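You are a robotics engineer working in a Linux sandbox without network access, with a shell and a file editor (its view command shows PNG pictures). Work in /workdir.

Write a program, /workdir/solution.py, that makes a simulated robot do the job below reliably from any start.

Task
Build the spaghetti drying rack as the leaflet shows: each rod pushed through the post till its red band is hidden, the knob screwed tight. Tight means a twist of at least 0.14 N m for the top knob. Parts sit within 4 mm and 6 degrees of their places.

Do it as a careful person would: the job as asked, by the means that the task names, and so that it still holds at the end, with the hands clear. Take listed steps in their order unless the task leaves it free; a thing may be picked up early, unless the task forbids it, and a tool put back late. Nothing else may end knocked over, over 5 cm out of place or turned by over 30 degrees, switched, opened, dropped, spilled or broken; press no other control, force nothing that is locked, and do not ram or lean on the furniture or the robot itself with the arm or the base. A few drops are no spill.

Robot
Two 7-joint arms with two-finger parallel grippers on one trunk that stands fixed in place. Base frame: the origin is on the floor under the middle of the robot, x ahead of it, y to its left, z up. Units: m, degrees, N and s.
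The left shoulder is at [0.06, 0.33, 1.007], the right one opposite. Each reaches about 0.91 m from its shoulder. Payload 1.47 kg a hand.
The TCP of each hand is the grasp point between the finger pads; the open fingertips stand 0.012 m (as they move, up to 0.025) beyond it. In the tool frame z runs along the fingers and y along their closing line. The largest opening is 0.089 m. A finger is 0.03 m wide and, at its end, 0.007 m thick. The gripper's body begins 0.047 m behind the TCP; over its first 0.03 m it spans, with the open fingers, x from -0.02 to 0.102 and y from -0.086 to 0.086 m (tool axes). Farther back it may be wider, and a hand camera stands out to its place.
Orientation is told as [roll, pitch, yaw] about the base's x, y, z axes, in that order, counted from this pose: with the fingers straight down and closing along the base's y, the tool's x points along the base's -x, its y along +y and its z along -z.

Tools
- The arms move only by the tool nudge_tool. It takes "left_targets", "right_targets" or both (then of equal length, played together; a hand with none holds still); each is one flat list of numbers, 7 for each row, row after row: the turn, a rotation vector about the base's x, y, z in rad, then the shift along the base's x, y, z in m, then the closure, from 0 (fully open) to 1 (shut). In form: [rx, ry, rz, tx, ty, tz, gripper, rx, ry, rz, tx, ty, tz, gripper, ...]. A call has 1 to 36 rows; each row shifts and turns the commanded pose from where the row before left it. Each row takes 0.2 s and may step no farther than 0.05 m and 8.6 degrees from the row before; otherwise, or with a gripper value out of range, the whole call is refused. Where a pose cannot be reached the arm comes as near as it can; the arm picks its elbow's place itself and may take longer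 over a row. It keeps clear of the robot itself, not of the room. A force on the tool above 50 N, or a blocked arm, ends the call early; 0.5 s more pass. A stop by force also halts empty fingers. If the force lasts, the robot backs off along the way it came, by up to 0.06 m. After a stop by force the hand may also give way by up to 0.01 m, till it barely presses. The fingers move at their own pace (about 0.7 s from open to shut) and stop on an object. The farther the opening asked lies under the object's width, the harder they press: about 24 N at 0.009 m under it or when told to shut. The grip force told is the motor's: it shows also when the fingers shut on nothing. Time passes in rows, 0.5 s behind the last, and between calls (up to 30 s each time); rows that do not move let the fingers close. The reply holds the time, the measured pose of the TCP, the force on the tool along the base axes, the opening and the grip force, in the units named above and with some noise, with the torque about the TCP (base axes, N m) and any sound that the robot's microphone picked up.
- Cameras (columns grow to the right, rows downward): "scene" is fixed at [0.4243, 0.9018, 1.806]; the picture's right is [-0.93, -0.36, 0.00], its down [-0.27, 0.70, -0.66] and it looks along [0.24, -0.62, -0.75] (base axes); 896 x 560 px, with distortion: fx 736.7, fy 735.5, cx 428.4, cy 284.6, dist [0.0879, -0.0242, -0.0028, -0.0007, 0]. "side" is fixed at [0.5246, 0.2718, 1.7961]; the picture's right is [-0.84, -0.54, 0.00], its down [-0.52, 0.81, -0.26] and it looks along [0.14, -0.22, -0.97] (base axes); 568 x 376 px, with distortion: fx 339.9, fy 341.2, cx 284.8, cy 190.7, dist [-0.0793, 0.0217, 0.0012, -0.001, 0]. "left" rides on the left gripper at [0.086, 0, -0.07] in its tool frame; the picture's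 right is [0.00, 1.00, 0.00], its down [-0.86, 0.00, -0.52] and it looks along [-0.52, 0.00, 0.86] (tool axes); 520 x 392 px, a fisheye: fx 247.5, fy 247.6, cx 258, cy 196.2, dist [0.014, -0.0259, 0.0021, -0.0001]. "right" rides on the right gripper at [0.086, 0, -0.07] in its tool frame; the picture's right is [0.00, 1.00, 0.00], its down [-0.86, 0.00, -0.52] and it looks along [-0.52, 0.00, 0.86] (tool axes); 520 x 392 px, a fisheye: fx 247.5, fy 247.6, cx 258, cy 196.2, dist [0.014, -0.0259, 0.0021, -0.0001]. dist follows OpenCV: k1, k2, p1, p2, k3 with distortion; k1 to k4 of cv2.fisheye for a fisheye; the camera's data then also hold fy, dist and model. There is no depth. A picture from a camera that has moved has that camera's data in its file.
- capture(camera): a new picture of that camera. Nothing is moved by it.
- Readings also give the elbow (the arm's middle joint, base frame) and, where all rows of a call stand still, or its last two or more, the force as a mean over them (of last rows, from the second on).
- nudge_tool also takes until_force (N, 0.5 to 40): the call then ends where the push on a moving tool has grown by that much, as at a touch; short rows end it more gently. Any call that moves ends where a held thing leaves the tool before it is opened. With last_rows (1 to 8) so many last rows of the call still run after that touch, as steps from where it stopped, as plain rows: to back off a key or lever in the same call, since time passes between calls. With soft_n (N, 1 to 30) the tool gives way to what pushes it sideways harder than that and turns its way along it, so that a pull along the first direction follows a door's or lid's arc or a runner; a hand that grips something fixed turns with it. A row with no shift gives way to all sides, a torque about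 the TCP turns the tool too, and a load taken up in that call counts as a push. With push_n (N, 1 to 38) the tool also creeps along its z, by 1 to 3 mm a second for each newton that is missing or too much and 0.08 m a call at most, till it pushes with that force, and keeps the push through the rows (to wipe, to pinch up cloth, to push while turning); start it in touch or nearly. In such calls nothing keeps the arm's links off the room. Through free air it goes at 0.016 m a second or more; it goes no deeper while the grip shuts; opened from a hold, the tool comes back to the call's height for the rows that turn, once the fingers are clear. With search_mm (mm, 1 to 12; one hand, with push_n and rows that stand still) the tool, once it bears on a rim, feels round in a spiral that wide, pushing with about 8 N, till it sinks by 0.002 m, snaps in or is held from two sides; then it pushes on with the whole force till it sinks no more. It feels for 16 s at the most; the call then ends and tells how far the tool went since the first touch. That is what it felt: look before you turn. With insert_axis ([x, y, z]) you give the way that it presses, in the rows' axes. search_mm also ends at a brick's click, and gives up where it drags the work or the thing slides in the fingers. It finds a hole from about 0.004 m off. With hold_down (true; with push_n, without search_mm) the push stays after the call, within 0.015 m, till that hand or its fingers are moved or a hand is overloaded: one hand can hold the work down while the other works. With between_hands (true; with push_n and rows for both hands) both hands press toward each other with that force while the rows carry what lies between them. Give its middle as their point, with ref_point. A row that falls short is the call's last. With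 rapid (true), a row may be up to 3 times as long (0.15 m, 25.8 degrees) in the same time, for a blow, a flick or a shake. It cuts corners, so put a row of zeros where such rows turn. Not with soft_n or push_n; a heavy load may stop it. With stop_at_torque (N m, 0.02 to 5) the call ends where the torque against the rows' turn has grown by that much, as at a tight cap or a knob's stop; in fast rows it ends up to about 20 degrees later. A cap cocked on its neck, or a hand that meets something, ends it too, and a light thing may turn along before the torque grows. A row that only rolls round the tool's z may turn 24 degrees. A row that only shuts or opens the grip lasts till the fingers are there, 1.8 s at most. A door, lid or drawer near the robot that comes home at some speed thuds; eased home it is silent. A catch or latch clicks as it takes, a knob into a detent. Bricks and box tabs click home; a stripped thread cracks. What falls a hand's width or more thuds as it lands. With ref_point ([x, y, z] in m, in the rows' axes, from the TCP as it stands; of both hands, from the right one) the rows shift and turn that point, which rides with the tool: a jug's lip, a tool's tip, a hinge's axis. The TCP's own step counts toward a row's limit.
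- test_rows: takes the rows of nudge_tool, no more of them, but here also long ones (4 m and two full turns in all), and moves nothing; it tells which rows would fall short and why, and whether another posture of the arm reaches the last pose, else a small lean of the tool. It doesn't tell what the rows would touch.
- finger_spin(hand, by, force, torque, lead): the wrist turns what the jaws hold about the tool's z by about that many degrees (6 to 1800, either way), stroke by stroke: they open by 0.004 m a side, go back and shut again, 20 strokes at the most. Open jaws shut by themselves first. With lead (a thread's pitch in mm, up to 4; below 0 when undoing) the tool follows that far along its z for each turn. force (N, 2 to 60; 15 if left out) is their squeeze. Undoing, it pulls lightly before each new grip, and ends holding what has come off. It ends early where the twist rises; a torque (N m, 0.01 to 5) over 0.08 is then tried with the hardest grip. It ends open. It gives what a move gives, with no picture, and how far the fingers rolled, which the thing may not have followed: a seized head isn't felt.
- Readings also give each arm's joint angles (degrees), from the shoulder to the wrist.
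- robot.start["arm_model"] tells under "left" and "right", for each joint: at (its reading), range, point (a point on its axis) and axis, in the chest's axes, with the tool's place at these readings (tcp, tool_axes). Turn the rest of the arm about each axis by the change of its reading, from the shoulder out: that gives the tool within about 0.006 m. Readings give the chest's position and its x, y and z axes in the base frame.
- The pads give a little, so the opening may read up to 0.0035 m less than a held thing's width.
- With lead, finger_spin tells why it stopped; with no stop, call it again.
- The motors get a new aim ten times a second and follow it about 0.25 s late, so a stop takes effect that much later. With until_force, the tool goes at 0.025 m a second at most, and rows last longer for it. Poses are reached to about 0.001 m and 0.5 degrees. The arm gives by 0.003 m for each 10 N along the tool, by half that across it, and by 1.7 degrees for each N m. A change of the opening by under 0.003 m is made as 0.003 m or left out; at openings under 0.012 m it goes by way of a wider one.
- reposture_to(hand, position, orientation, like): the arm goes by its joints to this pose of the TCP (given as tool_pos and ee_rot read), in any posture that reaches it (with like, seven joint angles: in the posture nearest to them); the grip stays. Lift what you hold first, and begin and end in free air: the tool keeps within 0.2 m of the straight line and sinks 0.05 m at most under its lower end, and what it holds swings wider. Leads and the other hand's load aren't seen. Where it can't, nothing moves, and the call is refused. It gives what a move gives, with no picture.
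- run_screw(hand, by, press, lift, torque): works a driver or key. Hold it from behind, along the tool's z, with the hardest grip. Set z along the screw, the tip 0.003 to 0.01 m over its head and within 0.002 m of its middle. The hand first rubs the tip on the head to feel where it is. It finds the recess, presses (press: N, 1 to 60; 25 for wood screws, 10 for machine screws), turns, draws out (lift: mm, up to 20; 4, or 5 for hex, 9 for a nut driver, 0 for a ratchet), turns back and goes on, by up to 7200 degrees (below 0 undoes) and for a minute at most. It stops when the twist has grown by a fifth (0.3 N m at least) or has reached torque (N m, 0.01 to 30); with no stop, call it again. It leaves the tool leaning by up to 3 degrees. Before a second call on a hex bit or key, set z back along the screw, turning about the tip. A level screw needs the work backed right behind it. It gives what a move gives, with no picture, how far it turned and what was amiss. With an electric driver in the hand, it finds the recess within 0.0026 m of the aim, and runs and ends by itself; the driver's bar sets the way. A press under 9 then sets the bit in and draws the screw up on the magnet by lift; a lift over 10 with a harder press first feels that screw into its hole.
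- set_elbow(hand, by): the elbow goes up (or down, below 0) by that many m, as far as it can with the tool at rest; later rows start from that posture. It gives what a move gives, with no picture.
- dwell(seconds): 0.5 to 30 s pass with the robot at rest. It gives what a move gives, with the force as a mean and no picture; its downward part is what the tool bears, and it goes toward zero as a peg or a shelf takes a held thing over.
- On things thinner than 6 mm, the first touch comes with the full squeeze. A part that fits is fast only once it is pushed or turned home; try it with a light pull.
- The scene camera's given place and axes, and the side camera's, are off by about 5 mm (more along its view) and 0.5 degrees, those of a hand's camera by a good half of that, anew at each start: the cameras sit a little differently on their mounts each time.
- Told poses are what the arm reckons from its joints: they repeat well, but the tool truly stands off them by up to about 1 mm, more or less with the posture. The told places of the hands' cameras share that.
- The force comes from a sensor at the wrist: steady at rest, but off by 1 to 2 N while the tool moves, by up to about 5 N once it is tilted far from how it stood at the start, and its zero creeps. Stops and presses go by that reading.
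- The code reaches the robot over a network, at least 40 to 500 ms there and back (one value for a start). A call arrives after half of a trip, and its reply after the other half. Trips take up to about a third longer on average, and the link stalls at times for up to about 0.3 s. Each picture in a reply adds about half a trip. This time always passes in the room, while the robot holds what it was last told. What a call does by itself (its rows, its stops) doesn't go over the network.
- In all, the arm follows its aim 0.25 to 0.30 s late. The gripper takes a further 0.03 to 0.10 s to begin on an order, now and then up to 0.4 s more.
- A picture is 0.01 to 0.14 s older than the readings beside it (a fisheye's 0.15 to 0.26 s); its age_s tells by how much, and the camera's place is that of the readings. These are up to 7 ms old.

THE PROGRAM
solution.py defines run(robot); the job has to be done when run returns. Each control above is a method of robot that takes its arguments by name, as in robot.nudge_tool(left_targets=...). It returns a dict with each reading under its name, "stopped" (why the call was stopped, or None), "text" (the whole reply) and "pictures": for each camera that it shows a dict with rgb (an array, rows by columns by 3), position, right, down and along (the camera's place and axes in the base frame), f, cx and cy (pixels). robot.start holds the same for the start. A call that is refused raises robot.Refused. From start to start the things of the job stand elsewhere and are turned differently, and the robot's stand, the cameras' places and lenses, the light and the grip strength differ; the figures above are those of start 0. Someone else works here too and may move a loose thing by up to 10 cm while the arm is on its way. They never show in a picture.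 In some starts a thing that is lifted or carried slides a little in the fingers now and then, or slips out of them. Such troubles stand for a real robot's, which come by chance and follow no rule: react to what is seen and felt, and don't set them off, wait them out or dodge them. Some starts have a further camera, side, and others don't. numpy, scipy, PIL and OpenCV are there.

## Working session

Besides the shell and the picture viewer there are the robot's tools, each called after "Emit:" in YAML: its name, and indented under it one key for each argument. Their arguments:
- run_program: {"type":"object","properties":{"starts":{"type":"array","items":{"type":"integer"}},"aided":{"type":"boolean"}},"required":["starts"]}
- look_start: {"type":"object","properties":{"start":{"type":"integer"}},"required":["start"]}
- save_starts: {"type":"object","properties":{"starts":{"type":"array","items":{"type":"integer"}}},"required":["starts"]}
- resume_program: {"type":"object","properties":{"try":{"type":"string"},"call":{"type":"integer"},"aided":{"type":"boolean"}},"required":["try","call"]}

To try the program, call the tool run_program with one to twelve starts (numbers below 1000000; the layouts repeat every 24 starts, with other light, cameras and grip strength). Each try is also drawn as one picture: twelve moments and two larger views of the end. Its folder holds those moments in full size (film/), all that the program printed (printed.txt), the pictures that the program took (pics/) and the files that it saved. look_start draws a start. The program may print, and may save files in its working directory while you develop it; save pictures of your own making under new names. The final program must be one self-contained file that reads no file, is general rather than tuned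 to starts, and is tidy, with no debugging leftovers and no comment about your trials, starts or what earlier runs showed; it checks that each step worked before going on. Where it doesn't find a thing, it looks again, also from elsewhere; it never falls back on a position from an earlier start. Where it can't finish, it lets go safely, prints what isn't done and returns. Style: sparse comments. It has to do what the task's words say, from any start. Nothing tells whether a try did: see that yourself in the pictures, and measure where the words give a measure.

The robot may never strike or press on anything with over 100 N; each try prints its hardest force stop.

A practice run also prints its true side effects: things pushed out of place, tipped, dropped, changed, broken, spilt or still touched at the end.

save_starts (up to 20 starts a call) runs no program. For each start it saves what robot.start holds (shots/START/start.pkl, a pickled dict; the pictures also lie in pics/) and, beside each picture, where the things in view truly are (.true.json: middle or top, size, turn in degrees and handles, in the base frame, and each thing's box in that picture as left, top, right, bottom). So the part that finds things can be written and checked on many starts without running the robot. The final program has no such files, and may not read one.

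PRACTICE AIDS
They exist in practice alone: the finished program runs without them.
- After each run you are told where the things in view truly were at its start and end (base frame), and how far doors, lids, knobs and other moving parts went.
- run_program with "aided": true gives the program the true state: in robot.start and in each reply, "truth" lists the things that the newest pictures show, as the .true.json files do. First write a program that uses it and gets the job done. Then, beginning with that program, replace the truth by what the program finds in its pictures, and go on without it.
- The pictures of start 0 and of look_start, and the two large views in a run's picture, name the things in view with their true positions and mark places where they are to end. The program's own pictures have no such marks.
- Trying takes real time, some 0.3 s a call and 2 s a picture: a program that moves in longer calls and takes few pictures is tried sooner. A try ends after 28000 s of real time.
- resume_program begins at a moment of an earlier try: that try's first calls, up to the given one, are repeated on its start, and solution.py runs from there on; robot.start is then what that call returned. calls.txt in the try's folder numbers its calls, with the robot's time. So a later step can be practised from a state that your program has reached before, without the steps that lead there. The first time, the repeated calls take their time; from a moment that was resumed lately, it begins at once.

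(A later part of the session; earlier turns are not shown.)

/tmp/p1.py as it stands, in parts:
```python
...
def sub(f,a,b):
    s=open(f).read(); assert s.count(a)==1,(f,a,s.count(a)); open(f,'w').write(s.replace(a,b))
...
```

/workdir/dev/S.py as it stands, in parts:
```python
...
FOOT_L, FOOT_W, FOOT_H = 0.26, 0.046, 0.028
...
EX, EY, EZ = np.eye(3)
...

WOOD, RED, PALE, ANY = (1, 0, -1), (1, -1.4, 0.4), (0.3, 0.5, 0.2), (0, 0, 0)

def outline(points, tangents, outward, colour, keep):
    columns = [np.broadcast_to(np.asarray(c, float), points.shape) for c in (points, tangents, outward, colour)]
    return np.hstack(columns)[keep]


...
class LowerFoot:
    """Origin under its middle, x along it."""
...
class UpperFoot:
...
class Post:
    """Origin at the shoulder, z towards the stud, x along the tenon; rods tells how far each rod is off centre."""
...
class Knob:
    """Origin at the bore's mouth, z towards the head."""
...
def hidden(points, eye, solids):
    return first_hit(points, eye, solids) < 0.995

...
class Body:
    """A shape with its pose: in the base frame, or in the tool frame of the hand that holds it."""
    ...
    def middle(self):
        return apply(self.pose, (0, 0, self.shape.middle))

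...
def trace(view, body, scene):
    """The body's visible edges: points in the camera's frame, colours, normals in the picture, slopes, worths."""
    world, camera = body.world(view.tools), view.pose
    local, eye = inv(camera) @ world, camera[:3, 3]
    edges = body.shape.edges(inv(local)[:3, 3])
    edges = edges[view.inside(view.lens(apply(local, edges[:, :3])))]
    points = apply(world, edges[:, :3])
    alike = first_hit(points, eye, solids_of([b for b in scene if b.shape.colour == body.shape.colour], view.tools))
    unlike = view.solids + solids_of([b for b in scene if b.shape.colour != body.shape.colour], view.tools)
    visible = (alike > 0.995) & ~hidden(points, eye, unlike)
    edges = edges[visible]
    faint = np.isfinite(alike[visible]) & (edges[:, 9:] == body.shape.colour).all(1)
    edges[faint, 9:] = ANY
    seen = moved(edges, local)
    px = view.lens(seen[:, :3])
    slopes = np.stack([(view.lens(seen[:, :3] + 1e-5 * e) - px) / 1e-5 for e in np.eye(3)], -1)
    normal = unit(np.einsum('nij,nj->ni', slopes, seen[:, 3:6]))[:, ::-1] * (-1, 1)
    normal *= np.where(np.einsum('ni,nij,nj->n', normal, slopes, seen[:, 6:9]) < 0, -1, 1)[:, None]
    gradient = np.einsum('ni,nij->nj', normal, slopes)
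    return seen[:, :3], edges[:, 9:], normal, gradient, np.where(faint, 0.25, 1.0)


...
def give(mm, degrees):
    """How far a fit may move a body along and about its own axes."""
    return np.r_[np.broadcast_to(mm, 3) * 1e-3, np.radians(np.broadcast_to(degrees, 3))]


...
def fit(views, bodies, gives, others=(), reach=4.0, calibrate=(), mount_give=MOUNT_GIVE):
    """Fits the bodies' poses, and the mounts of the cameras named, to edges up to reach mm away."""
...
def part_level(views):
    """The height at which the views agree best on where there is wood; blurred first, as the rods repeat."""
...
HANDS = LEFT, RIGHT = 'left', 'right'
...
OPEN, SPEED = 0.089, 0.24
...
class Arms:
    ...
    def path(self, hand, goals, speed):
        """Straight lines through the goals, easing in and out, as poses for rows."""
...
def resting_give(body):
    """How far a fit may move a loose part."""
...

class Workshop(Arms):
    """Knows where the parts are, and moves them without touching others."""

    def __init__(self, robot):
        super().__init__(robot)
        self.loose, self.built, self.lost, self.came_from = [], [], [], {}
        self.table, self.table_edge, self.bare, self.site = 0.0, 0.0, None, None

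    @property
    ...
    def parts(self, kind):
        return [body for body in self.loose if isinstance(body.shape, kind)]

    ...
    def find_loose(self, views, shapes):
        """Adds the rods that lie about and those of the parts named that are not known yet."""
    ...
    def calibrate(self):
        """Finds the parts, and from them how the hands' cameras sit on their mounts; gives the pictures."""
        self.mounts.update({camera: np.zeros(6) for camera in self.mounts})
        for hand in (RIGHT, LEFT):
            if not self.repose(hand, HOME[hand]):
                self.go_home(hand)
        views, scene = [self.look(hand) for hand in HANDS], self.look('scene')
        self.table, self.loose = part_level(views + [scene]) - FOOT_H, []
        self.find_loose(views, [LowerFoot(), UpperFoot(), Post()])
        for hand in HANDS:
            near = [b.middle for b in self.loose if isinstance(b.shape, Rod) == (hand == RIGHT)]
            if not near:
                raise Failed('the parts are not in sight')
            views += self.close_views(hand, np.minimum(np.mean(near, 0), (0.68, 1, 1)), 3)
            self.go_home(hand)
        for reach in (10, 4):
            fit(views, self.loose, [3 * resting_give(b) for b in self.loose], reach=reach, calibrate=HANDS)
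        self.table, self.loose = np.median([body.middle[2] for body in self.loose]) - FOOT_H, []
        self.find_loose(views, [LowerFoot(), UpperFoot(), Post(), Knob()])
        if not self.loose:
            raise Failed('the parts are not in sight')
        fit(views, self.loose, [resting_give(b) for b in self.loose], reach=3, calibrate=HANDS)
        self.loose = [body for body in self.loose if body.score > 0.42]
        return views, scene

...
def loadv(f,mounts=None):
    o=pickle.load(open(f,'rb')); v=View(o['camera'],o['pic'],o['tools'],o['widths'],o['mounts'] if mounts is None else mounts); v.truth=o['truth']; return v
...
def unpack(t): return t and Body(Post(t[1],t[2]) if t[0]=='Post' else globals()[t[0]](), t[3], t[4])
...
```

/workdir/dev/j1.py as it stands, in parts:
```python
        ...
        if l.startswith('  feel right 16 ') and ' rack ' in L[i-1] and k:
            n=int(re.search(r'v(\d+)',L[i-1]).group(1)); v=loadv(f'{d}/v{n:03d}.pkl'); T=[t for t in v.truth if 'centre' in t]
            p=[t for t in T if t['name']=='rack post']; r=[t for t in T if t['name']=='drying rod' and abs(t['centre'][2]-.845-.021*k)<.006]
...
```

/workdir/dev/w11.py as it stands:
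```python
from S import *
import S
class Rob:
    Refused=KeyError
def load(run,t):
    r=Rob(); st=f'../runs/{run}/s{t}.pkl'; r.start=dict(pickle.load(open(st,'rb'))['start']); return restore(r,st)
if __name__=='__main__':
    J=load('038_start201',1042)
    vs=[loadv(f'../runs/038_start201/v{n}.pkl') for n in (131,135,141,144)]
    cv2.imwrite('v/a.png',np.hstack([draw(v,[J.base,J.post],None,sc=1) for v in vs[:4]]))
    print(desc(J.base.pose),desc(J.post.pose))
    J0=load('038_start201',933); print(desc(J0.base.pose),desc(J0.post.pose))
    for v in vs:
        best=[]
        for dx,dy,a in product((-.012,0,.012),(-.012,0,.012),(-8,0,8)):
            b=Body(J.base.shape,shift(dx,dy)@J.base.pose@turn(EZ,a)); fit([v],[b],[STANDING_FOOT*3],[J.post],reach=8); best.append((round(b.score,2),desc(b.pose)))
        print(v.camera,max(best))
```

View /workdir/dev/v/a.png

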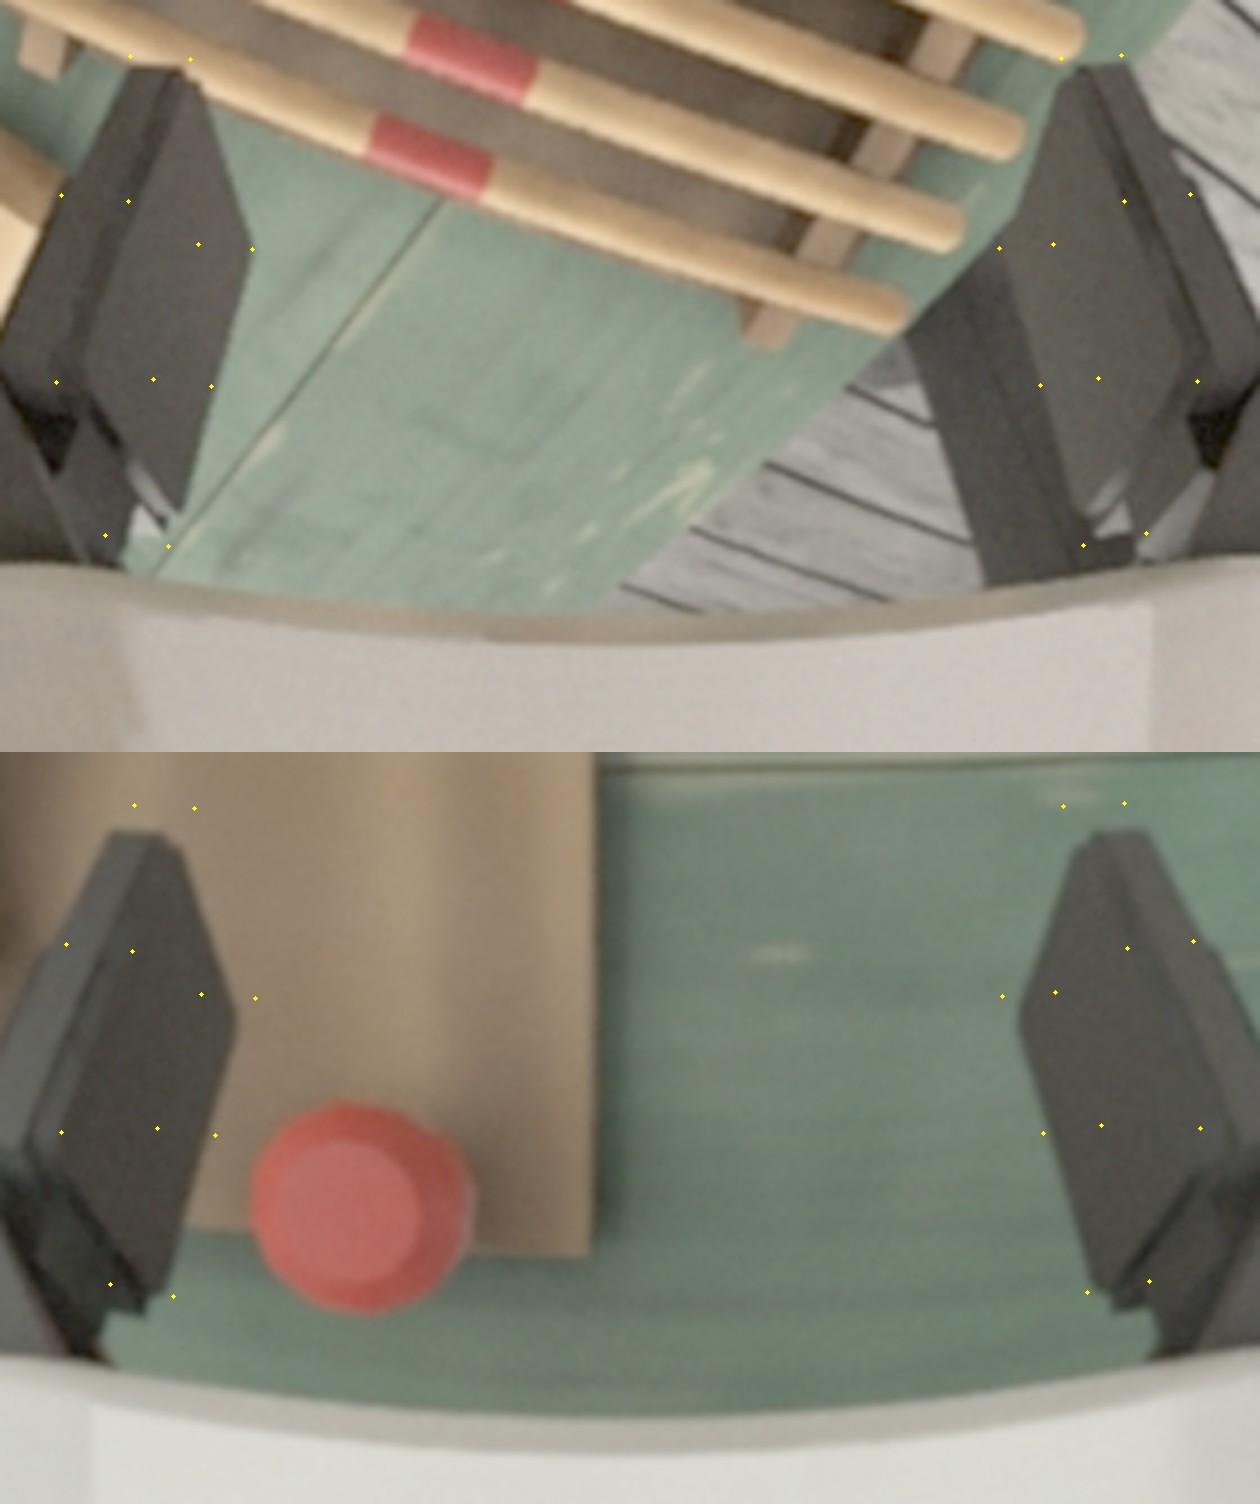

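```bash
cd /workdir/dev; cat > w25.py <<'E'
from w11 import *
import sys,glob,os,re
DARK=-np.array(PALE)
class Pads:
    name,colour,solids='pads',tuple(DARK),[]
    def __init__(s,x=-.014,z=.0105,y=.0444): s.x,s.z,s.y=x,z,y
    def edges(s,eye):
        t=np.linspace(.003,.024,20); E=[]
        for k in(-1,1):
            c=np.array([s.x,k*s.y,s.z])
            E+=[outline(c+np.outer(t,EX),EX,EZ,DARK,t>0),outline(c-np.outer(1.3*t,EZ),EZ,-EX,DARK,t>0)]
        return np.vstack(E)
if __name__=='__main__':
  R=[]
  for d in sorted(glob.glob('../runs/04[345]_start*')):
    run=d[8:]
    S_=sorted(int(os.path.basename(f)[1:-4]) for f in glob.glob(d+'/s*.pkl'))
    if not S_: continue
    m=pickle.load(open(f'{d}/s{S_[0]}.pkl','rb'))['mounts']
    vs=[loadv(f'{d}/v{n:03d}.pkl',m) for n in range(1,10)]
    out=run[-3:]
    for h in HANDS:
        V=[v for v in vs if v.camera==h and v.widths[h]>.088]
        for v in V: v.solids=[]
        b=Body(Pads(),np.eye(4),h)
        for r in (5,2): fit(V,[b],[give(5,.01)],reach=r)
        R.append(b.at*1e3); out+=f' {h[0]} {len(V)} {b.score:.2f} {np.round(b.at*1e3,1)}'
    print(out)
  R=np.array(R); print(np.median(R[::2],0),np.median(R[1::2],0),R.std(0))
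E
python3 w25.py
```

```text
133 l 4 0.76 [0.2 0.7 0.8] r 4 0.80 [ 0.3 -0.4  0.4]
145 l 4 0.72 [-0.  -1.4 -0.3] r 4 0.67 [-0.2 -1.1 -0.5]
202 l 4 0.82 [ 0.7 -0.8 -0. ] r 4 0.70 [-1.5  0.5 -0.9]
205 l 4 0.78 [ 0.5 -0.4  0.2] r 4 0.84 [-0.3 -0.8 -0. ]
207 l 4 0.88 [0.3 0.4 0. ] r 4 0.83 [-0.4 -0.9  0.2]
210 l 4 0.63 [-0.8  0.5 -0.4] r 4 0.79 [-0.6  0.3  0.6]
213 l 4 0.69 [-0.5 -0.4 -0. ] r 4 0.67 [-0.5  0.3  0.2]
214 l 4 0.78 [0.6 0.4 0.6] r 4 0.71 [-0.1 -0.6  1.1]
215 l 4 0.84 [0.  1.1 0.6] r 4 0.73 [0.5 0.6 1.3]
216 l 4 0.81 [ 0.  -0.5 -0.1] r 4 0.69 [-0.7 -0.8 -0.1]
217 l 4 0.65 [1.6 0.1 0.9] r 4 0.77 [ 0.4 -0.1 -0.2]
218 l 4 0.81 [0.2 1.5 1.4] r 4 0.66 [ 0.5 -0.  -0.3]
218 l 4 0.81 [0.1 0.9 0.6] r 4 0.66 [-0.2  0.3  0.8]
219 l 4 0.80 [0.2 0.4 0.4] r 4 0.70 [ 1.8 -0.4 -1.4]
220 l 4 0.70 [-0.7  1.2  0. ] r 4 0.83 [-0.5  0.7  0.6]
221 l 4 0.61 [-0.4 -0.1 -0.8] r 4 0.79 [-0.5  0.7 -2.9]
222 l 4 0.85 [0.4 0.1 0.2] r 4 0.83 [-0.3 -0.6  0.4]
223 l 4 0.66 [0.8 0.2 1.4] r 4 0.80 [-0.3 -0.6  0.7]
224 l 4 0.74 [-3.8  2.2  0.8] r 4 0.69 [-0.4  0.7  0.3]
225 l 4 0.79 [0.1 0.5 0.2] r 4 0.61 [0.4 0.2 0.8]
227 l 4 0.89 [-0.2 -0.2  0.8] r 4 0.78 [-0.6 -0.4  0.5]
228 l 4 0.86 [-0.2 -0.7  1.1] r 4 0.77 [-0.3 -0.2  0.5]
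233 l 4 0.76 [0.2 0.4 0.8] r 4 0.68 [-0.2 -0.4  0.9]
235 l 4 0.60 [0.  0.1 1.9] r 4 0.71 [-0.5 -0.6  0.7]
224 l 4 0.79 [-4.   2.2  1.2] r 4 0.68 [-0.3  0.8  0.3]
226 l 4 0.83 [-0.1  1.9 -0.1] r 4 0.70 [-3.1  0.9  6.2]
229 l 4 0.83 [-0.4 -0.5  1. ] r 4 0.69 [-1.4 -0.8 -0.3]
230 l 4 0.80 [-1.1 -0.6  0.4] r 4 0.76 [-0.7  1.1 -0.2]
231 l 4 0.66 [-1.1 -0.9 -0.3] r 4 0.76 [-1.1  0.3  0.2]
232 l 4 0.85 [0.5 0.8 1. ] r 4 0.66 [0.3 0.1 1.2]
234 l 4 0.74 [ 0.  -0.8 -1. ] r 4 0.69 [-1.2 -0.7 -1.7]
236 l 4 0.82 [0.5 0.6 0.6] r 4 0.72 [-0.9 -0.5  0.6]
237 l 4 0.75 [-0.1 -0.7 -0.2] r 4 0.71 [-1.1 -0.7 -0.8]
240 l 4 0.72 [ 0.1 -0.3  0.1] r 4 0.70 [-0.9 -0.9 -0.2]
248 l 4 0.88 [-0.8 -0.4  1.1] r 4 0.76 [ 0.6 -0.7  0.8]
259 l 4 0.80 [-0.5  0.5  0.8] r 4 0.59 [-0.8  0.5  0.4]
[0.0166 0.1351 0.4925] [-0.3874 -0.2729  0.3549] [0.9298 0.7645 1.0271]
```

```bash
cd /workdir; rm -rf src_045; cp -r src src_045; cat /tmp/p1.py; sed -n '/^class Knob/,/^def gaps/p' src/b_shapes.py | head -70; cat dev/mk.sh; head -c 300 dev/S.py; wc -l dev/S.py
```

```text
import re
def sub(f,a,b):
    s=open(f).read(); assert s.count(a)==1,(f,a,s.count(a)); open(f,'w').write(s.replace(a,b))
def between(f,a,b,new):
    s=open(f).read(); i=s.index(a); j=s.index(b,i); open(f,'w').write(s[:i]+new+s[j:])
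class Knob:
    """Origin at the bore's mouth, z towards the head."""
    name, colour, axis, middle = 'knob', RED, EZ, KNOB_H / 2
    rests, grips = KNOB_R, (0.022, 0.04)
    solids = round_bar(0.0125, 0.001, KNOB_H - 0.001) + round_bar(KNOB_R, 0.02, 0.031)

    def edges(self, eye):
        profile = np.array([(0, 0)] + KNOB_PROFILE + [(0, KNOB_H)])
        runs = unit(np.diff(profile, axis=0))
        points, tangents, radial = circle(BORE_R, 0, 12)
        edges = [outline(points, tangents, -radial, RED, unit(eye - points)[:, 2] < -0.4)]
        for (r, z), (r2, z2), before, after in zip(profile[1:], profile[2:], runs, runs[1:]):
            if before[0] * after[1] > before[1] * after[0]:
                points, tangents, radial = circle(r, z, 40)
                n1, n2 = (run[1] * radial - run[0] * EZ for run in (before, after))
                f1, f2 = ((unit(eye - points) * n).sum(1) for n in (n1, n2))
                edges.append(outline(points, tangents, n1 + n2, RED, f1 * f2 < 0))
            level = (r + after[0] * (eye[2] - z) / max(after[1], 1e-9)) / max(norm(eye[:2]), 1e-9)
            for s in (-1, 1) * bool(abs(level) < 0.9):
                side = bearing(azimuth(eye) + s * np.degrees(np.arccos(level)))
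                points = np.linspace(r * side + z * EZ, r2 * side + z2 * EZ, int((z2 - z) / 0.002) + 2)[1:-1]
                edges.append(outline(points, after[0] * side + after[1] * EZ, side, RED, slice(None)))
        return np.vstack(edges)


class Stub:
    """The end of a round part: origin on its end face, z out of that."""
    solids = []

    def __init__(self, radius, length, colour):
        self.radius, self.length, self.colour = radius, length, colour

    def edges(self, eye):
        points, tangents, radial = circle(self.radius, 0, 48)
        sight = unit(eye - points)
        end, side = sight[:, 2], (sight * radial).sum(1)
        return np.vstack([flanks(self.radius, np.linspace(-self.length, -0.002, 16), eye, self.colour),
                          outline(points, tangents, radial + EZ, self.colour, (end * side < 0) & (abs(side) > 0.3)),
                          outline(points, tangents, radial, ANY, np.minimum(end, side) > 0.17)])


def moved(edges, pose):
    rot = pose[:3, :3].T
    return np.hstack([apply(pose, edges[:, :3]), edges[:, 3:6] @ rot, edges[:, 6:9] @ rot, edges[:, 9:]])


def placed(pose, solids):
    return [(pose @ at, half) for at, half in solids]


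HAND_CAMERA = box((0.07, 0, -0.1), (0.034, 0.024, 0.053))


def gripper_solids(width):
    tip, y = tip_reach(width), width / 2
    solids = [box((0, 0, -0.108), (0.03, 0.053, 0.061)), box((0, 0, -0.2), (0.045, 0.045, 0.11))]
    for s in (-1, 1):
        solids += [box((0, s * (y + 0.0035), tip - 0.02), (0.015, 0.0035, 0.02)),
                   box((0, s * (y + 0.005), tip - 0.03), (0.015, 0.005, 0.012)),
                   box((0, s * (y + 0.009), tip - 0.048), (0.015, 0.009, 0.009)),
                   box((0, s * (y + 0.013), tip - 0.064), (0.015, 0.015, 0.011)),
                   box((0, s * (y / 2 + 0.025), tip - 0.085), (0.017, y / 2 + 0.018, 0.012))]
    return solids


def gaps(first, second):
#!/bin/sh
# mk.sh [extra files]: builds solution.py from src + extras
cd /workdir; cat src/*.py dev/devtail.py > dev/S.py
if [ $# -gt 0 ]; then cat dev/S.py "$@" > solution.py; else cat src/*.py > solution.py; fi
"""Builds the spaghetti drying rack in the leaflet's order: feet, post, rods from the bottom up, knob."""
import time
from collections import Counter
from itertools import islice, product

import cv2
import numpy as np
from numpy.linalg import inv, norm
from scipy.spatial.transform import Rotation

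2526 dev/S.py
```

```bash
cd /workdir; sed -n '/    def grip(/,/^    def [a-z_]*(self/p' src/e_arm.py; grep -n '^OPEN\|OPEN =\|OPEN,' src/a_geom.py; sed -n '/^def tip_reach/,/^def /p' src/*.py | head; sed -n '/    def free_hand/,/^    def go_home/p' src/f_work.py; grep -n "class Pads" src/*.py
```

```text
    def grip(self, hand, width=0.0):
        self.closure[hand] = float(np.clip(1 - width / OPEN, 0, 1))
        self.play(hand, [self.aim[hand]])
        return self.width(hand)

    def repose(self, hand, goal):
def tip_reach(width):
    """How far the fingertips stand beyond the TCP."""
    return np.sqrt(0.055 ** 2 - (width / 2 - 0.009) ** 2) - 0.030


def hole_frame(k):
    def free_hand(self, hand):
        """Puts back what the hand holds, or lets go of the rack, and takes the hand to its lookout."""
        self.aim[hand] = self.tool(hand)
        for body in [b for b in self.loose if b.hand == hand]:
            if self.width(hand) > 0.006:
                self.put_back(body)
            self.lose(body)
        if self.closure[hand] == 1:
            self.grip(hand, max(self.width(hand) + 0.022 * (self.width(hand) > 0.015), 0.02))
        if self.table and self.clearance(hand, self.aim[hand]) < 0.02:
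            self.withdraw(hand)
        self.go_home(hand)
        self.grip(hand, OPEN)

    def put_back(self, body):
        hand = body.hand
        try:
            if self.clearance(hand, self.aim[hand]) < 0.02:
                self.go(hand, shift(z=0.035) @ self.aim[hand], speed=0.08)
            self.travel(hand, shift(z=0.04) @ self.came_from[hand][0] @ inv(body.pose))
        except Failed:
            self.aim[hand] = self.tool(hand)
        self.feel(hand, (0, 0, self.table - self.aim[hand][2, 3]), 3, step=0.005)
        self.let_go(body)
```

```bash
cd /workdir; grep -n 'OPEN' src/a_geom.py; cat > /tmp/e1.py <<'E'
exec(open('/tmp/p1.py').read())
sub('src/b_shapes.py','''def moved(edges, pose):''','''class Pads:
    """The open finger pads in the tool frame, as they show in their own hand's camera."""
    colour, solids = DARK, []

    def edges(self, eye):
        run, edges = np.linspace(0.003, 0.024, 400), []
        for side in (-1, 1):
            corner = np.array([-0.0142, side * OPEN / 2, 0.0109])
            edges += [outline(corner + np.outer(run, EX), EX, EZ, DARK, slice(None)),
                      outline(corner - np.outer(1.3 * run, EZ), EZ, -EX, DARK, slice(None))]
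        return np.vstack(edges)[:None if norm(eye) < 0.15 else 0]


def moved(edges, pose):''')
sub('src/b_shapes.py','WOOD, RED, PALE, ANY = (1, 0, -1), (1, -1.4, 0.4), (0.3, 0.5, 0.2), (0, 0, 0)','WOOD, RED, PALE, DARK, ANY = (1, 0, -1), (1, -1.4, 0.4), (0.3, 0.5, 0.2), (-0.3, -0.5, -0.2), (0, 0, 0)')
sub('src/c_fit.py',"    visible = (alike > 0.995) & ~hidden(points, eye, unlike)\n","    visible = (alike > 0.995) & (isinstance(body.shape, Pads) | ~hidden(points, eye, unlike))\n")
sub('src/f_work.py','''        for reach in (10, 4):
            fit(views, self.loose, [3 * resting_give(b) for b in self.loose], reach=reach, calibrate=HANDS)
''','''        fit_mounts(views, [], 1, 6)
        for reach in (10, 4):
            fit_mounts(views, self.loose, 3, reach)
''')
sub('src/f_work.py','''        fit(views, self.loose, [resting_give(b) for b in self.loose], reach=3, calibrate=HANDS)
''','''        fit_mounts(views, self.loose, 1, 3)
''')
sub('src/f_work.py','class Workshop(','''def fit_mounts(views, parts, looseness, reach):
    """Fits the hands' cameras on their mounts, by the finger pads and the parts together."""
    pads = [Body(Pads(), np.eye(4), hand) for hand in HANDS]
    gives = [give(0.001, 0.001)] * len(pads) + [looseness * resting_give(body) for body in parts]
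    fit(views, pads + parts, gives, reach=reach, calibrate=HANDS)


class Workshop(''')
sub('src/f_work.py','Finds the parts, and from them how the hands\' cameras sit on their mounts; gives the pictures.','Finds the parts, and how the hands\' cameras sit on their mounts; gives the pictures.')
E
python3 /tmp/e1.py; sed -n 1,30p src/f_work.py; sh dev/mk.sh dev/empty.py
cd dev; cat > w26.py <<'E'
from w11 import *
import S,sys,glob,os,time
S.print=lambda *a,**k:None
for d in sorted(glob.glob('../runs/04[345]_start*'))[int(sys.argv[1])::int(sys.argv[2])]:
    S_=sorted(int(os.path.basename(f)[1:-4]) for f in glob.glob(d+'/s*.pkl'))
    if not S_: continue
    o=pickle.load(open(f'{d}/s{S_[0]}.pkl','rb')); old=[unpack(t) for t in o['loose']]
    m={c:np.zeros(6) for c in ('left','right','scene')}
    vs=[loadv(f'{d}/v{n:03d}.pkl',m) for n in range(1,10)]
    T=[t for v in vs for t in v.truth or [] if 'centre' in t]
    if not T: continue
    t0=time.time()
    W=Workshop.__new__(Workshop); W.loose=[];W.built=[]
    views,scene=vs[:2],vs[2]
    W.table=part_level(views+[scene])-FOOT_H
    W.find_loose(views,[LowerFoot(),UpperFoot(),Post()])
    views+=[v for v in vs[3:] if v.camera in HANDS]
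    fit_mounts(views,[],1,6)
    for reach in (10,4): fit_mounts(views,W.loose,3,reach)
    W.table=np.median([b.middle[2] for b in W.loose])-FOOT_H; W.loose=[]
    W.find_loose(views,[LowerFoot(),UpperFoot(),Post(),Knob()])
    fit_mounts(views,W.loose,1,3)
    def err(bs,kind,name):
        C=np.array([t['centre'] for t in T if t['name']==name]); bs=[b for b in bs if isinstance(b.shape,kind)]
        return (np.round(np.median([b.middle-C[norm(C-b.middle,axis=1).argmin()] for b in bs],0)*1e3,1).tolist(),round(float(np.mean([b.score for b in bs])),2)) if bs else None
    print(d[-3:],len(W.loose),'rod',*err(old,Rod,'drying rod'),'->',*err(W.loose,Rod,'drying rod'),'| upper',*err(old,UpperFoot,'upper foot'),'->',*(err(W.loose,UpperFoot,'upper foot') or '?'),round(time.time()-t0),flush=True)
E
(OMP_NUM_THREADS=1 timeout 550 python3 w26.py 0 2 > /tmp/o0 2>&1 &  OMP_NUM_THREADS=1 timeout 550 python3 w26.py 1 2 > /tmp/o1 2>&1; wait); sort /tmp/o0 /tmp/o1 | sed 's/, /,/g'
```

```text
# ---------------------------------------------------------------- looking round, picking and placing

HOME = {LEFT: hand_at((0.47, 0.33, 1.07), -10, 42), RIGHT: hand_at((0.47, -0.30, 1.07), 10, 42)}
SIDES = (0, 55), (-55, 15), (55, 15), (-35, 50), (35, 50), (0, 10), (-70, 55), (70, 55)
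ALOFT, BOARD_H, LOW, SLOW = 1.27, 0.03, 0.011, 0.08
LATTICE = np.mgrid[-1:1:3j, -1:1:5j, -1:1:9j].reshape(3, -1).T
SWEEP = np.hypot(FOOT_L, FOOT_W) / 2
HELD, SLID = give((1.5, 1, 1.5), (0.7, 3, 0.7)), give((8, 2, 8), (2, 15, 2))


def other_hand(hand):
    return RIGHT if hand == LEFT else LEFT


def between(a, b):
    """Poses on the straight way from a to b."""
    step = step_between(a, b)
    n = int(max(norm(step[:3]) / 0.015, norm(step[3:]) / 0.08)) + 1
    return [stepped(a, step * i / n) for i in range(1, n + 1)]


def at_height(pose, z):
    return frame((*pose[:2, 3], max(z, pose[2, 3])), pose[:3, :3])


def tilt_of(pose):
    return np.degrees(np.arctan2(pose[2, 0], -pose[2, 2]))

133 13 rod [0.9,0.5,0.9] 0.0 -> [0.8,0.2,1.3] 0.89 | upper [1.3,-0.7,-0.6] 0.0 -> [1.4,-0.2,-0.4] 0.95 36
145 13 rod [-0.6,1.0,0.4] 0.0 -> [-0.4,0.9,-0.5] 0.85 | upper [0.9,1.4,-0.4] 0.0 -> [1.4,1.1,-1.4] 0.87 35
202 13 rod [-2.1,0.6,-0.4] 0.0 -> [-0.7,0.7,-0.8] 0.84 | upper [1.6,-0.3,-0.4] 0.0 -> [1.7,-0.5,-0.7] 0.81 38
205 13 rod [-0.5,0.8,-0.1] 0.0 -> [-0.3,0.8,-0.3] 0.9 | upper [1.0,0.4,-0.8] 0.0 -> [0.7,0.3,-0.5] 0.94 37
207 13 rod [-0.1,1.8,1.1] 0.0 -> [-0.4,1.4,1.3] 0.9 | upper [0.3,0.3,-0.5] 0.0 -> [0.1,0.4,-0.5] 0.93 39
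210 13 rod [1.2,-0.4,0.4] 0.0 -> [1.2,-0.3,0.4] 0.92 | upper [0.1,0.1,0.6] 0.0 -> [0.4,0.3,-0.8] 0.88 38
213 14 rod [-0.8,0.4,-0.7] 0.0 -> [-0.4,0.4,-0.9] 0.75 | upper [-0.7,0.5,-0.8] 0.0 -> [0.4,-0.1,-2.7] 0.61 37
214 13 rod [0.8,1.3,0.0] 0.0 -> [0.3,1.2,0.4] 0.91 | upper [0.6,-0.9,-1.2] 0.0 -> [0.2,-1.0,-0.5] 0.91 37
215 13 rod [0.7,1.1,-0.1] 0.0 -> [0.5,1.3,1.0] 0.9 | upper [0.9,-1.4,-0.3] 0.0 -> [1.1,-0.7,0.0] 0.9 35
216 13 rod [-0.5,0.8,0.3] 0.0 -> [-0.4,0.4,0.2] 0.92 | upper [-0.0,-0.7,-0.4] 0.0 -> [0.1,-1.0,-0.8] 0.95 34
217 13 rod [0.9,1.5,0.4] 0.0 -> [0.8,1.5,0.2] 0.85 | upper [1.1,-0.3,-0.4] 0.0 -> [0.2,-0.7,0.3] 0.77 32
218 13 rod [0.1,0.3,-0.2] 0.0 -> [0.6,0.6,0.8] 0.91 | upper [-22.7,-513.6,-9.0] 0.0 -> [0.9,0.4,-0.2] 0.87 32
218 13 rod [0.5,0.2,0.2] 0.0 -> [0.5,0.4,0.7] 0.91 | upper [1.4,-0.6,-0.0] 0.0 -> [1.2,0.5,-0.3] 0.86 30
219 13 rod [1.2,-0.7,1.4] 0.0 -> [0.8,-0.8,1.8] 0.87 | upper [0.0,-0.1,-0.7] 0.0 -> [0.0,0.1,-0.6] 0.94 31
220 13 rod [1.1,-1.1,-0.1] 0.0 -> [0.9,-1.0,0.2] 0.89 | upper [-0.6,-1.3,-0.9] 0.0 -> [0.1,-0.5,-1.3] 0.85 35
221 13 rod [-0.9,-1.4,2.6] 0.0 -> [-1.1,-1.1,-0.9] 0.81 | upper [-0.3,0.1,-1.2] 0.0 -> [0.0,0.2,-2.6] 0.91 34
222 13 rod [-0.9,0.8,-1.2] 0.0 -> [-0.8,0.7,-1.2] 0.87 | upper [0.7,0.3,-1.3] 0.0 -> [0.3,0.7,-1.5] 0.91 42
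223 13 rod [0.2,0.8,-0.6] 0.0 -> [0.2,0.6,-0.2] 0.87 | upper [1.1,-0.6,-1.3] 0.0 -> [0.6,0.0,-0.7] 0.86 39
224 13 rod [0.8,-0.9,0.1] 0.0 -> [0.8,-0.7,0.3] 0.87 | upper [0.2,0.3,-1.2] 0.0 -> [2.2,1.0,-2.5] 0.77 39
224 13 rod [0.9,-1.2,0.2] 0.0 -> [0.9,-0.9,0.5] 0.86 | upper [0.4,0.0,-1.5] 0.0 -> [2.2,0.8,-2.6] 0.77 36
225 13 rod [0.7,-0.1,-0.1] 0.0 -> [0.6,-0.1,0.4] 0.89 | upper [0.5,-0.6,-0.9] 0.0 -> [0.6,-0.5,-0.8] 0.93 40
226 13 rod [5.0,2.2,-3.9] 0.0 -> [2.8,2.6,-2.0] 0.66 | upper [-0.0,-0.4,0.3] 0.0 -> [0.8,0.3,-0.7] 0.85 37
227 13 rod [-0.5,0.0,-0.5] 0.0 -> [-0.5,-0.1,-0.7] 0.88 | upper [2.2,-0.0,-0.8] 0.0 -> [1.4,0.2,-0.4] 0.91 36
228 13 rod [-0.0,0.2,-0.3] 0.0 -> [0.1,0.2,-0.3] 0.87 | upper [-0.1,-0.1,0.2] 0.0 -> [-1.1,0.2,0.2] 0.86 36
229 13 rod [-1.5,1.0,-0.4] 0.0 -> [-1.2,0.8,-0.9] 0.88 | upper [-0.3,-0.8,-1.8] 0.0 -> [-0.4,-0.7,-1.6] 0.88 38
230 13 rod [0.6,-1.5,0.7] 0.0 -> [0.3,-1.4,0.7] 0.88 | upper [-0.1,0.5,-2.2] 0.0 -> [0.1,-0.2,-1.6] 0.89 39
231 13 rod [-1.0,0.2,-1.0] 0.0 -> [-0.7,0.2,-1.4] 0.88 | upper [-1.1,0.2,-2.6] 0.0 -> [0.1,0.4,-4.4] 0.75 38
232 13 rod [0.9,0.7,-0.5] 0.0 -> [0.7,0.8,0.5] 0.9 | upper [0.9,-0.3,-1.1] 0.0 -> [0.3,0.6,-0.8] 0.87 39
233 13 rod [0.1,0.3,-0.5] 0.0 -> [0.1,0.1,-0.0] 0.89 | upper [0.8,-0.6,-1.0] 0.0 -> [0.5,-0.3,-0.4] 0.93 36
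235 13 rod [0.3,-0.2,-0.5] 0.0 -> [0.3,-0.5,-0.2] 0.87 | upper [1.7,-1.1,-1.3] 0.0 -> [1.3,-0.3,-0.4] 0.91 37
```

```bash
cd /workdir/dev; cat > w27.py <<'E'
from w11 import *
import S,sys,glob,os,time
S.print=lambda *a,**k:None
def mk(lo,hi,n):
    def edges(self,eye):
        run,edges=np.linspace(lo,hi,n),[]
        for side in(-1,1):
            corner=np.array([-0.0142,side*OPEN/2,0.0109])
            edges+=[outline(corner+np.outer(run,EX),EX,EZ,DARK,slice(None)),outline(corner-np.outer(1.3*run,EZ),EZ,-EX,DARK,slice(None))]
        return np.vstack(edges)[:None if norm(eye)<0.15 else 0]
    Pads.edges=edges
for run in sys.argv[1:]:
    d=sorted(glob.glob(f'../runs/04[345]_start{run}'))[-1]
    S_=sorted(int(os.path.basename(f)[1:-4]) for f in glob.glob(d+'/s*.pkl'))
    o=pickle.load(open(f'{d}/s{S_[0]}.pkl','rb'))
    for cfg in ((.003,.004,0),(.003,.024,400),(.003,.024,60),(.003,.012,150),(.003,.012,40)):
        m={k:v.copy() for k,v in o['mounts'].items()}; bs=[unpack(t) for t in o['loose']]
        vs=[v for v in (loadv(f'{d}/v{n:03d}.pkl',m) for n in range(1,10)) if v.camera in HANDS]
        T=[t for v in vs for t in v.truth or [] if 'centre' in t]
        mk(*cfg)
        for r in (6,3): fit_mounts(vs,bs,3,r)
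        def err(kind,name):
            C=np.array([t['centre'] for t in T if t['name']==name]); B=[b for b in bs if isinstance(b.shape,kind)]
            return np.round(np.median([b.middle-C[norm(C-b.middle,axis=1).argmin()] for b in B],0)*1e3,1).tolist(),round(float(np.mean([b.score for b in B])),2)
        mk(.003,.024,20); res=[]
        for h in HANDS:
            b=Body(Pads(),np.eye(4),h)
            for r in (5,2): fit([v for v in vs if v.camera==h],[b],[give(5,.01)],reach=r)
            res.append(np.round(b.at*1e3,1).tolist())
        print(run,cfg[1:],'rod',*err(Rod,'drying rod'),'upper',*err(UpperFoot,'upper foot'),'pads',*res,flush=True)
E
(OMP_NUM_THREADS=1 timeout 550 python3 w27.py 226 213 231 > /tmp/o0 2>&1 &  OMP_NUM_THREADS=1 timeout 550 python3 w27.py 224 221 202 > /tmp/o1 2>&1; wait); cat /tmp/o0 /tmp/o1 | sed 's/, /,/g'
```

```text
226 (0.004,0) rod [5.0,2.2,-3.9] 0.84 upper [-0.1,-0.4,0.2] 0.84 pads [-0.1,1.8,-0.3] [-3.0,0.9,6.0]
226 (0.024,400) rod [2.7,2.6,-2.2] 0.65 upper [0.8,0.2,-0.6] 0.84 pads [-0.0,-0.0,-0.0] [0.0,0.0,0.1]
226 (0.024,60) rod [3.0,2.5,-2.8] 0.69 upper [0.9,0.3,-0.6] 0.81 pads [-0.1,0.0,-0.0] [0.2,0.1,0.5]
226 (0.012,150) rod [3.0,2.7,-2.8] 0.68 upper [0.9,0.3,-0.6] 0.8 pads [-0.0,0.0,0.0] [0.1,0.0,0.1]
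226 (0.012,40) rod [3.1,2.5,-3.1] 0.7 upper [0.8,0.3,-0.5] 0.79 pads [-0.1,0.0,0.0] [0.2,0.1,0.7]
213 (0.004,0) rod [-0.8,0.4,-0.8] 0.92 upper [-0.7,0.5,-0.8] 0.89 pads [-0.6,-0.4,-0.2] [-0.5,0.3,0.0]
213 (0.024,400) rod [-0.7,0.5,-0.9] 0.92 upper [-0.5,0.0,-1.2] 0.85 pads [-0.0,-0.0,-0.0] [-0.0,0.0,-0.0]
213 (0.024,60) rod [-0.7,0.5,-0.8] 0.92 upper [-0.6,0.2,-1.0] 0.86 pads [-0.2,-0.1,-0.1] [-0.2,0.0,-0.0]
213 (0.012,150) rod [-0.7,0.5,-0.8] 0.92 upper [-0.6,0.1,-0.9] 0.87 pads [-0.1,0.0,-0.1] [-0.1,0.0,-0.1]
213 (0.012,40) rod [-0.7,0.5,-0.8] 0.92 upper [-0.6,0.3,-0.8] 0.87 pads [-0.3,-0.0,-0.2] [-0.2,0.1,-0.1]
231 (0.004,0) rod [-1.0,0.2,-1.0] 0.89 upper [-1.1,0.2,-2.6] 0.86 pads [-1.1,-0.9,-0.5] [-1.1,0.3,-0.0]
231 (0.024,400) rod [-0.7,0.2,-1.4] 0.88 upper [0.1,0.3,-4.4] 0.75 pads [-0.2,-0.0,-0.0] [-0.0,0.0,-0.0]
231 (0.024,60) rod [-0.8,0.2,-1.3] 0.89 upper [-0.1,0.2,-3.7] 0.78 pads [-0.5,-0.0,-0.0] [-0.3,0.0,-0.1]
231 (0.012,150) rod [-0.7,0.2,-1.4] 0.88 upper [-0.1,0.3,-4.0] 0.76 pads [-0.3,-0.0,0.0] [-0.1,-0.0,-0.0]
231 (0.012,40) rod [-0.8,0.2,-1.2] 0.89 upper [-0.3,0.1,-3.5] 0.79 pads [-0.6,-0.1,-0.0] [-0.5,0.0,-0.1]
224 (0.004,0) rod [0.9,-1.1,0.2] 0.89 upper [0.5,0.0,-1.5] 0.87 pads [-4.1,2.2,1.1] [-0.3,0.8,0.1]
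224 (0.024,400) rod [0.9,-0.9,0.4] 0.86 upper [2.2,0.8,-2.6] 0.77 pads [-0.0,0.0,-0.0] [-0.0,0.0,-0.0]
224 (0.024,60) rod [0.8,-1.1,0.5] 0.88 upper [2.4,0.9,-2.6] 0.76 pads [-0.1,0.0,0.0] [-0.1,0.1,-0.1]
224 (0.012,150) rod [0.8,-1.0,0.3] 0.87 upper [2.4,0.8,-2.8] 0.76 pads [-0.0,-0.0,0.1] [-0.1,-0.0,0.1]
224 (0.012,40) rod [0.8,-1.2,0.4] 0.88 upper [2.4,0.9,-2.7] 0.75 pads [-0.2,0.0,0.1] [-0.2,0.1,-0.1]
221 (0.004,0) rod [-0.9,-1.4,2.6] 0.86 upper [-0.3,0.1,-1.2] 0.96 pads [-0.4,-0.1,-1.0] [-0.5,0.7,-3.1]
221 (0.024,400) rod [-1.1,-1.1,-0.9] 0.81 upper [0.0,0.2,-2.6] 0.91 pads [-0.1,0.0,-0.0] [-0.1,0.0,-0.0]
221 (0.024,60) rod [-1.1,-1.3,-0.7] 0.82 upper [0.0,0.0,-2.3] 0.93 pads [-0.3,0.0,-0.1] [-0.3,0.1,-0.2]
221 (0.012,150) rod [-1.1,-1.2,-1.0] 0.81 upper [0.1,0.1,-2.2] 0.91 pads [-0.2,0.0,-0.3] [-0.1,0.0,0.1]
221 (0.012,40) rod [-1.1,-1.3,-0.8] 0.83 upper [0.0,-0.0,-2.1] 0.93 pads [-0.4,0.0,-0.2] [-0.4,0.1,-0.1]
202 (0.004,0) rod [-2.1,0.6,-0.3] 0.88 upper [1.6,-0.3,-0.4] 0.95 pads [0.7,-0.8,-0.2] [-1.5,0.5,-1.2]
202 (0.024,400) rod [-0.7,0.7,-0.8] 0.84 upper [1.7,-0.6,-0.6] 0.81 pads [0.0,0.0,0.0] [-0.0,0.0,-0.1]
202 (0.024,60) rod [-1.2,0.5,-0.6] 0.86 upper [1.8,-0.7,-0.8] 0.89 pads [0.1,0.0,0.0] [-0.5,0.1,-0.6]
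202 (0.012,150) rod [-0.8,0.5,-0.9] 0.84 upper [1.9,-0.7,-0.9] 0.85 pads [0.2,0.1,0.1] [-0.1,-0.0,-0.0]
202 (0.012,40) rod [-1.5,0.5,-0.5] 0.87 upper [1.9,-0.7,-0.9] 0.91 pads [0.3,0.0,0.1] [-0.8,0.1,-0.8]
```

```bash
cd /workdir; python3 - <<'E'
exec(open('/tmp/p1.py').read())
sub('src/b_shapes.py','np.linspace(0.003, 0.024, 400)','np.linspace(0.003, 0.012, 50)')
E
sh dev/mk.sh dev/empty.py; cd dev
python3 - <<'E'
s=open('w26.py').read()
i=s.index("    print(d[-3:]")
s=s[:i]+'''    res=[]
    for h in HANDS:
        b=Body(Pads(),np.eye(4),h)
        for r in (5,2): fit([v for v in views if v.camera==h],[b],[give(5,.01)],reach=r)
        res.append((round(norm(b.at)*1e3,1),round(b.score,2),round(float(np.degrees(norm(m[h][3:]))),1)))
    bars=W.parts((LowerFoot,UpperFoot,Post))
    print(d[-3:],len(W.loose),*err(W.loose,Rod,'drying rod'),'up',*(err(W.loose,UpperFoot,'upper foot') or '?'),'bars',round(sum(b.score for b in bars)/3,2),'tab',round(min(b.middle[2]-b.shape.rests for b in bars)*1e3-740,1),round(o['table']*1e3-740,1),*[[float(x) for x in r] for r in res],flush=True)
'''
open('w26.py','w').write(s)
E
(OMP_NUM_THREADS=1 timeout 570 python3 w26.py 0 2 > /tmp/o0 2>&1 &  OMP_NUM_THREADS=1 timeout 570 python3 w26.py 1 2 > /tmp/o1 2>&1; wait); sort /tmp/o0 /tmp/o1 | sed 's/, /,/g'
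```

```text
133 13 [0.8,0.4,1.0] 0.9 up [1.5,-0.3,-0.6] 0.94 bars 0.91 tab -0.2 -0.1 [0.2,0.81,0.5] [0.2,0.81,0.4]
145 13 [-0.4,0.7,-0.5] 0.86 up [1.7,0.8,-1.3] 0.88 bars 0.88 tab -0.9 -0.3 [0.2,0.75,0.3] [0.4,0.73,0.5]
202 13 [-1.3,0.5,-0.6] 0.87 up [1.9,-0.7,-0.9] 0.9 bars 0.87 tab -0.6 -0.5 [0.1,0.81,0.4] [1.0,0.75,0.2]
205 13 [-0.5,0.6,-0.2] 0.9 up [0.8,0.2,-0.5] 0.94 bars 0.93 tab -0.8 -0.7 [0.2,0.8,0.2] [0.1,0.88,0.3]
207 14 [-0.2,1.5,1.3] 0.88 up [0.1,0.4,-0.5] 0.93 bars 0.92 tab 0.6 0.5 [0.0,0.9,0.3] [0.2,0.84,0.3]
210 13 [1.1,-0.3,0.5] 0.92 up [0.3,0.4,-0.5] 0.9 bars 0.87 tab 0.2 0.7 [0.5,0.65,0.4] [0.2,0.8,0.6]
213 13 [-0.6,0.2,-1.0] 0.76 up [1.4,-1.0,-2.1] 0.61 bars 0.45 tab 3.9 -0.5 [0.4,0.69,1.5] [0.2,0.65,0.5]
214 13 [0.3,1.1,0.3] 0.91 up [0.3,-0.9,-0.6] 0.92 bars 0.88 tab -0.2 -0.1 [0.3,0.82,0.6] [0.2,0.69,0.4]
215 13 [0.4,1.3,0.7] 0.91 up [1.3,-0.7,-0.2] 0.9 bars 0.88 tab 0.5 0.5 [0.0,0.86,0.2] [0.2,0.75,0.2]
216 13 [-0.5,0.5,0.3] 0.93 up [0.1,-1.0,-0.7] 0.94 bars 0.92 tab 0.1 0.1 [0.1,0.86,0.2] [0.5,0.71,0.1]
217 13 [0.8,1.5,0.2] 0.85 up [0.8,-0.4,0.1] 0.88 bars 0.86 tab 0.6 0.8 [1.1,0.65,0.2] [0.1,0.78,0.6]
218 13 [0.4,0.4,0.6] 0.92 up [1.5,-0.2,0.1] 0.9 bars 0.87 tab -0.1 -0.1 [0.2,0.86,0.2] [0.1,0.64,0.1]
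218 13 [0.5,0.4,0.6] 0.92 up [1.1,0.2,0.1] 0.9 bars 0.88 tab -0.3 7.3 [0.1,0.84,0.2] [0.5,0.65,0.2]
219 14 [1.0,-0.7,0.8] 0.84 up [0.1,0.1,-0.7] 0.94 bars 0.9 tab -0.4 -0.0 [0.1,0.82,0.3] [1.1,0.73,0.6]
220 13 [1.0,-1.0,0.2] 0.9 up [0.1,-0.7,-1.4] 0.85 bars 0.82 tab -1.1 -0.8 [0.1,0.74,0.5] [0.3,0.83,0.3]
221 13 [-1.1,-1.3,-0.8] 0.82 up [0.0,0.0,-2.1] 0.93 bars 0.91 tab -1.9 -0.8 [0.4,0.62,0.4] [0.5,0.83,0.3]
222 13 [-0.9,0.7,-1.2] 0.88 up [0.5,0.3,-1.3] 0.93 bars 0.9 tab -1.8 -1.7 [0.1,0.86,0.8] [0.2,0.88,0.4]
223 13 [0.2,0.6,-0.2] 0.87 up [0.9,-0.4,-0.5] 0.93 bars 0.9 tab -0.6 -0.9 [0.5,0.69,0.3] [0.2,0.86,0.2]
224 13 [0.8,-1.1,0.4] 0.88 up [2.4,0.9,-2.7] 0.76 bars 0.73 tab -2.1 -1.7 [0.2,0.79,0.7] [0.2,0.72,0.2]
224 14 [0.9,-1.0,0.3] 0.82 up [2.3,1.2,-2.6] 0.76 bars 0.74 tab -2.2 -1.7 [0.1,0.76,0.6] [0.2,0.73,0.2]
225 13 [0.6,-0.1,0.3] 0.89 up [0.6,-0.4,-0.9] 0.93 bars 0.9 tab -0.7 -0.7 [0.1,0.82,0.4] [0.4,0.63,0.7]
226 13 [3.1,2.6,-2.6] 0.69 up [0.8,0.3,-0.6] 0.81 bars 0.79 tab -0.5 0.1 [0.1,0.9,0.2] [0.7,0.74,0.5]
227 13 [-0.5,-0.2,-0.5] 0.88 up [1.6,-0.1,-0.2] 0.92 bars 0.88 tab -0.4 -5.1 [0.1,0.9,0.4] [0.2,0.8,0.1]
228 13 [-0.0,0.2,-0.2] 0.88 up [-0.6,-0.2,0.8] 0.88 bars 0.84 tab -0.2 -0.7 [0.0,0.87,0.7] [0.3,0.77,0.5]
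229 13 [-1.5,0.7,-0.6] 0.91 up [-0.2,-1.0,-1.4] 0.91 bars 0.87 tab -1.1 -1.3 [0.0,0.84,0.3] [0.9,0.72,0.4]
230 13 [0.5,-1.4,0.9] 0.91 up [-0.0,-0.1,-1.8] 0.92 bars 0.91 tab -1.7 -2.3 [0.2,0.83,0.5] [0.9,0.81,0.3]
231 13 [-0.8,0.2,-1.3] 0.89 up [-0.2,0.2,-3.6] 0.78 bars 0.8 tab -1.6 -1.8 [0.5,0.68,0.4] [0.4,0.78,0.6]
232 13 [0.8,0.7,0.0] 0.91 up [0.6,0.1,-0.6] 0.91 bars 0.88 tab -0.7 -0.7 [0.2,0.88,0.2] [0.4,0.7,0.3]
233 13 [0.0,0.1,-0.0] 0.89 up [0.6,-0.3,-0.5] 0.94 bars 0.91 tab -0.5 -0.7 [0.1,0.81,0.4] [0.2,0.71,0.3]
234 13 [-0.4,-0.7,0.4] 0.89 up [0.6,0.4,-0.4] 0.92 bars 0.88 tab -0.1 0.5 [0.1,0.76,0.3] [0.3,0.71,0.2]
235 13 [0.3,-0.4,-0.2] 0.88 up [1.4,-0.7,-0.6] 0.93 bars 0.87 tab -0.8 -1.2 [0.5,0.59,0.3] [0.1,0.68,0.3]
236 13 [0.2,0.2,-0.3] 0.89 up [0.9,-0.6,-0.4] 0.94 bars 0.9 tab -0.5 -0.4 [0.2,0.83,0.3] [0.6,0.75,0.6]
237 13 [-0.9,0.7,-0.3] 0.87 up [0.7,0.1,-0.4] 0.9 bars 0.87 tab -0.1 -0.0 [0.1,0.79,0.3] [0.4,0.71,0.3]
240 13 [-0.6,0.7,0.2] 0.92 up [0.2,0.2,-0.5] 0.93 bars 0.89 tab -0.4 -0.3 [0.0,0.76,0.5] [0.8,0.73,0.4]
```

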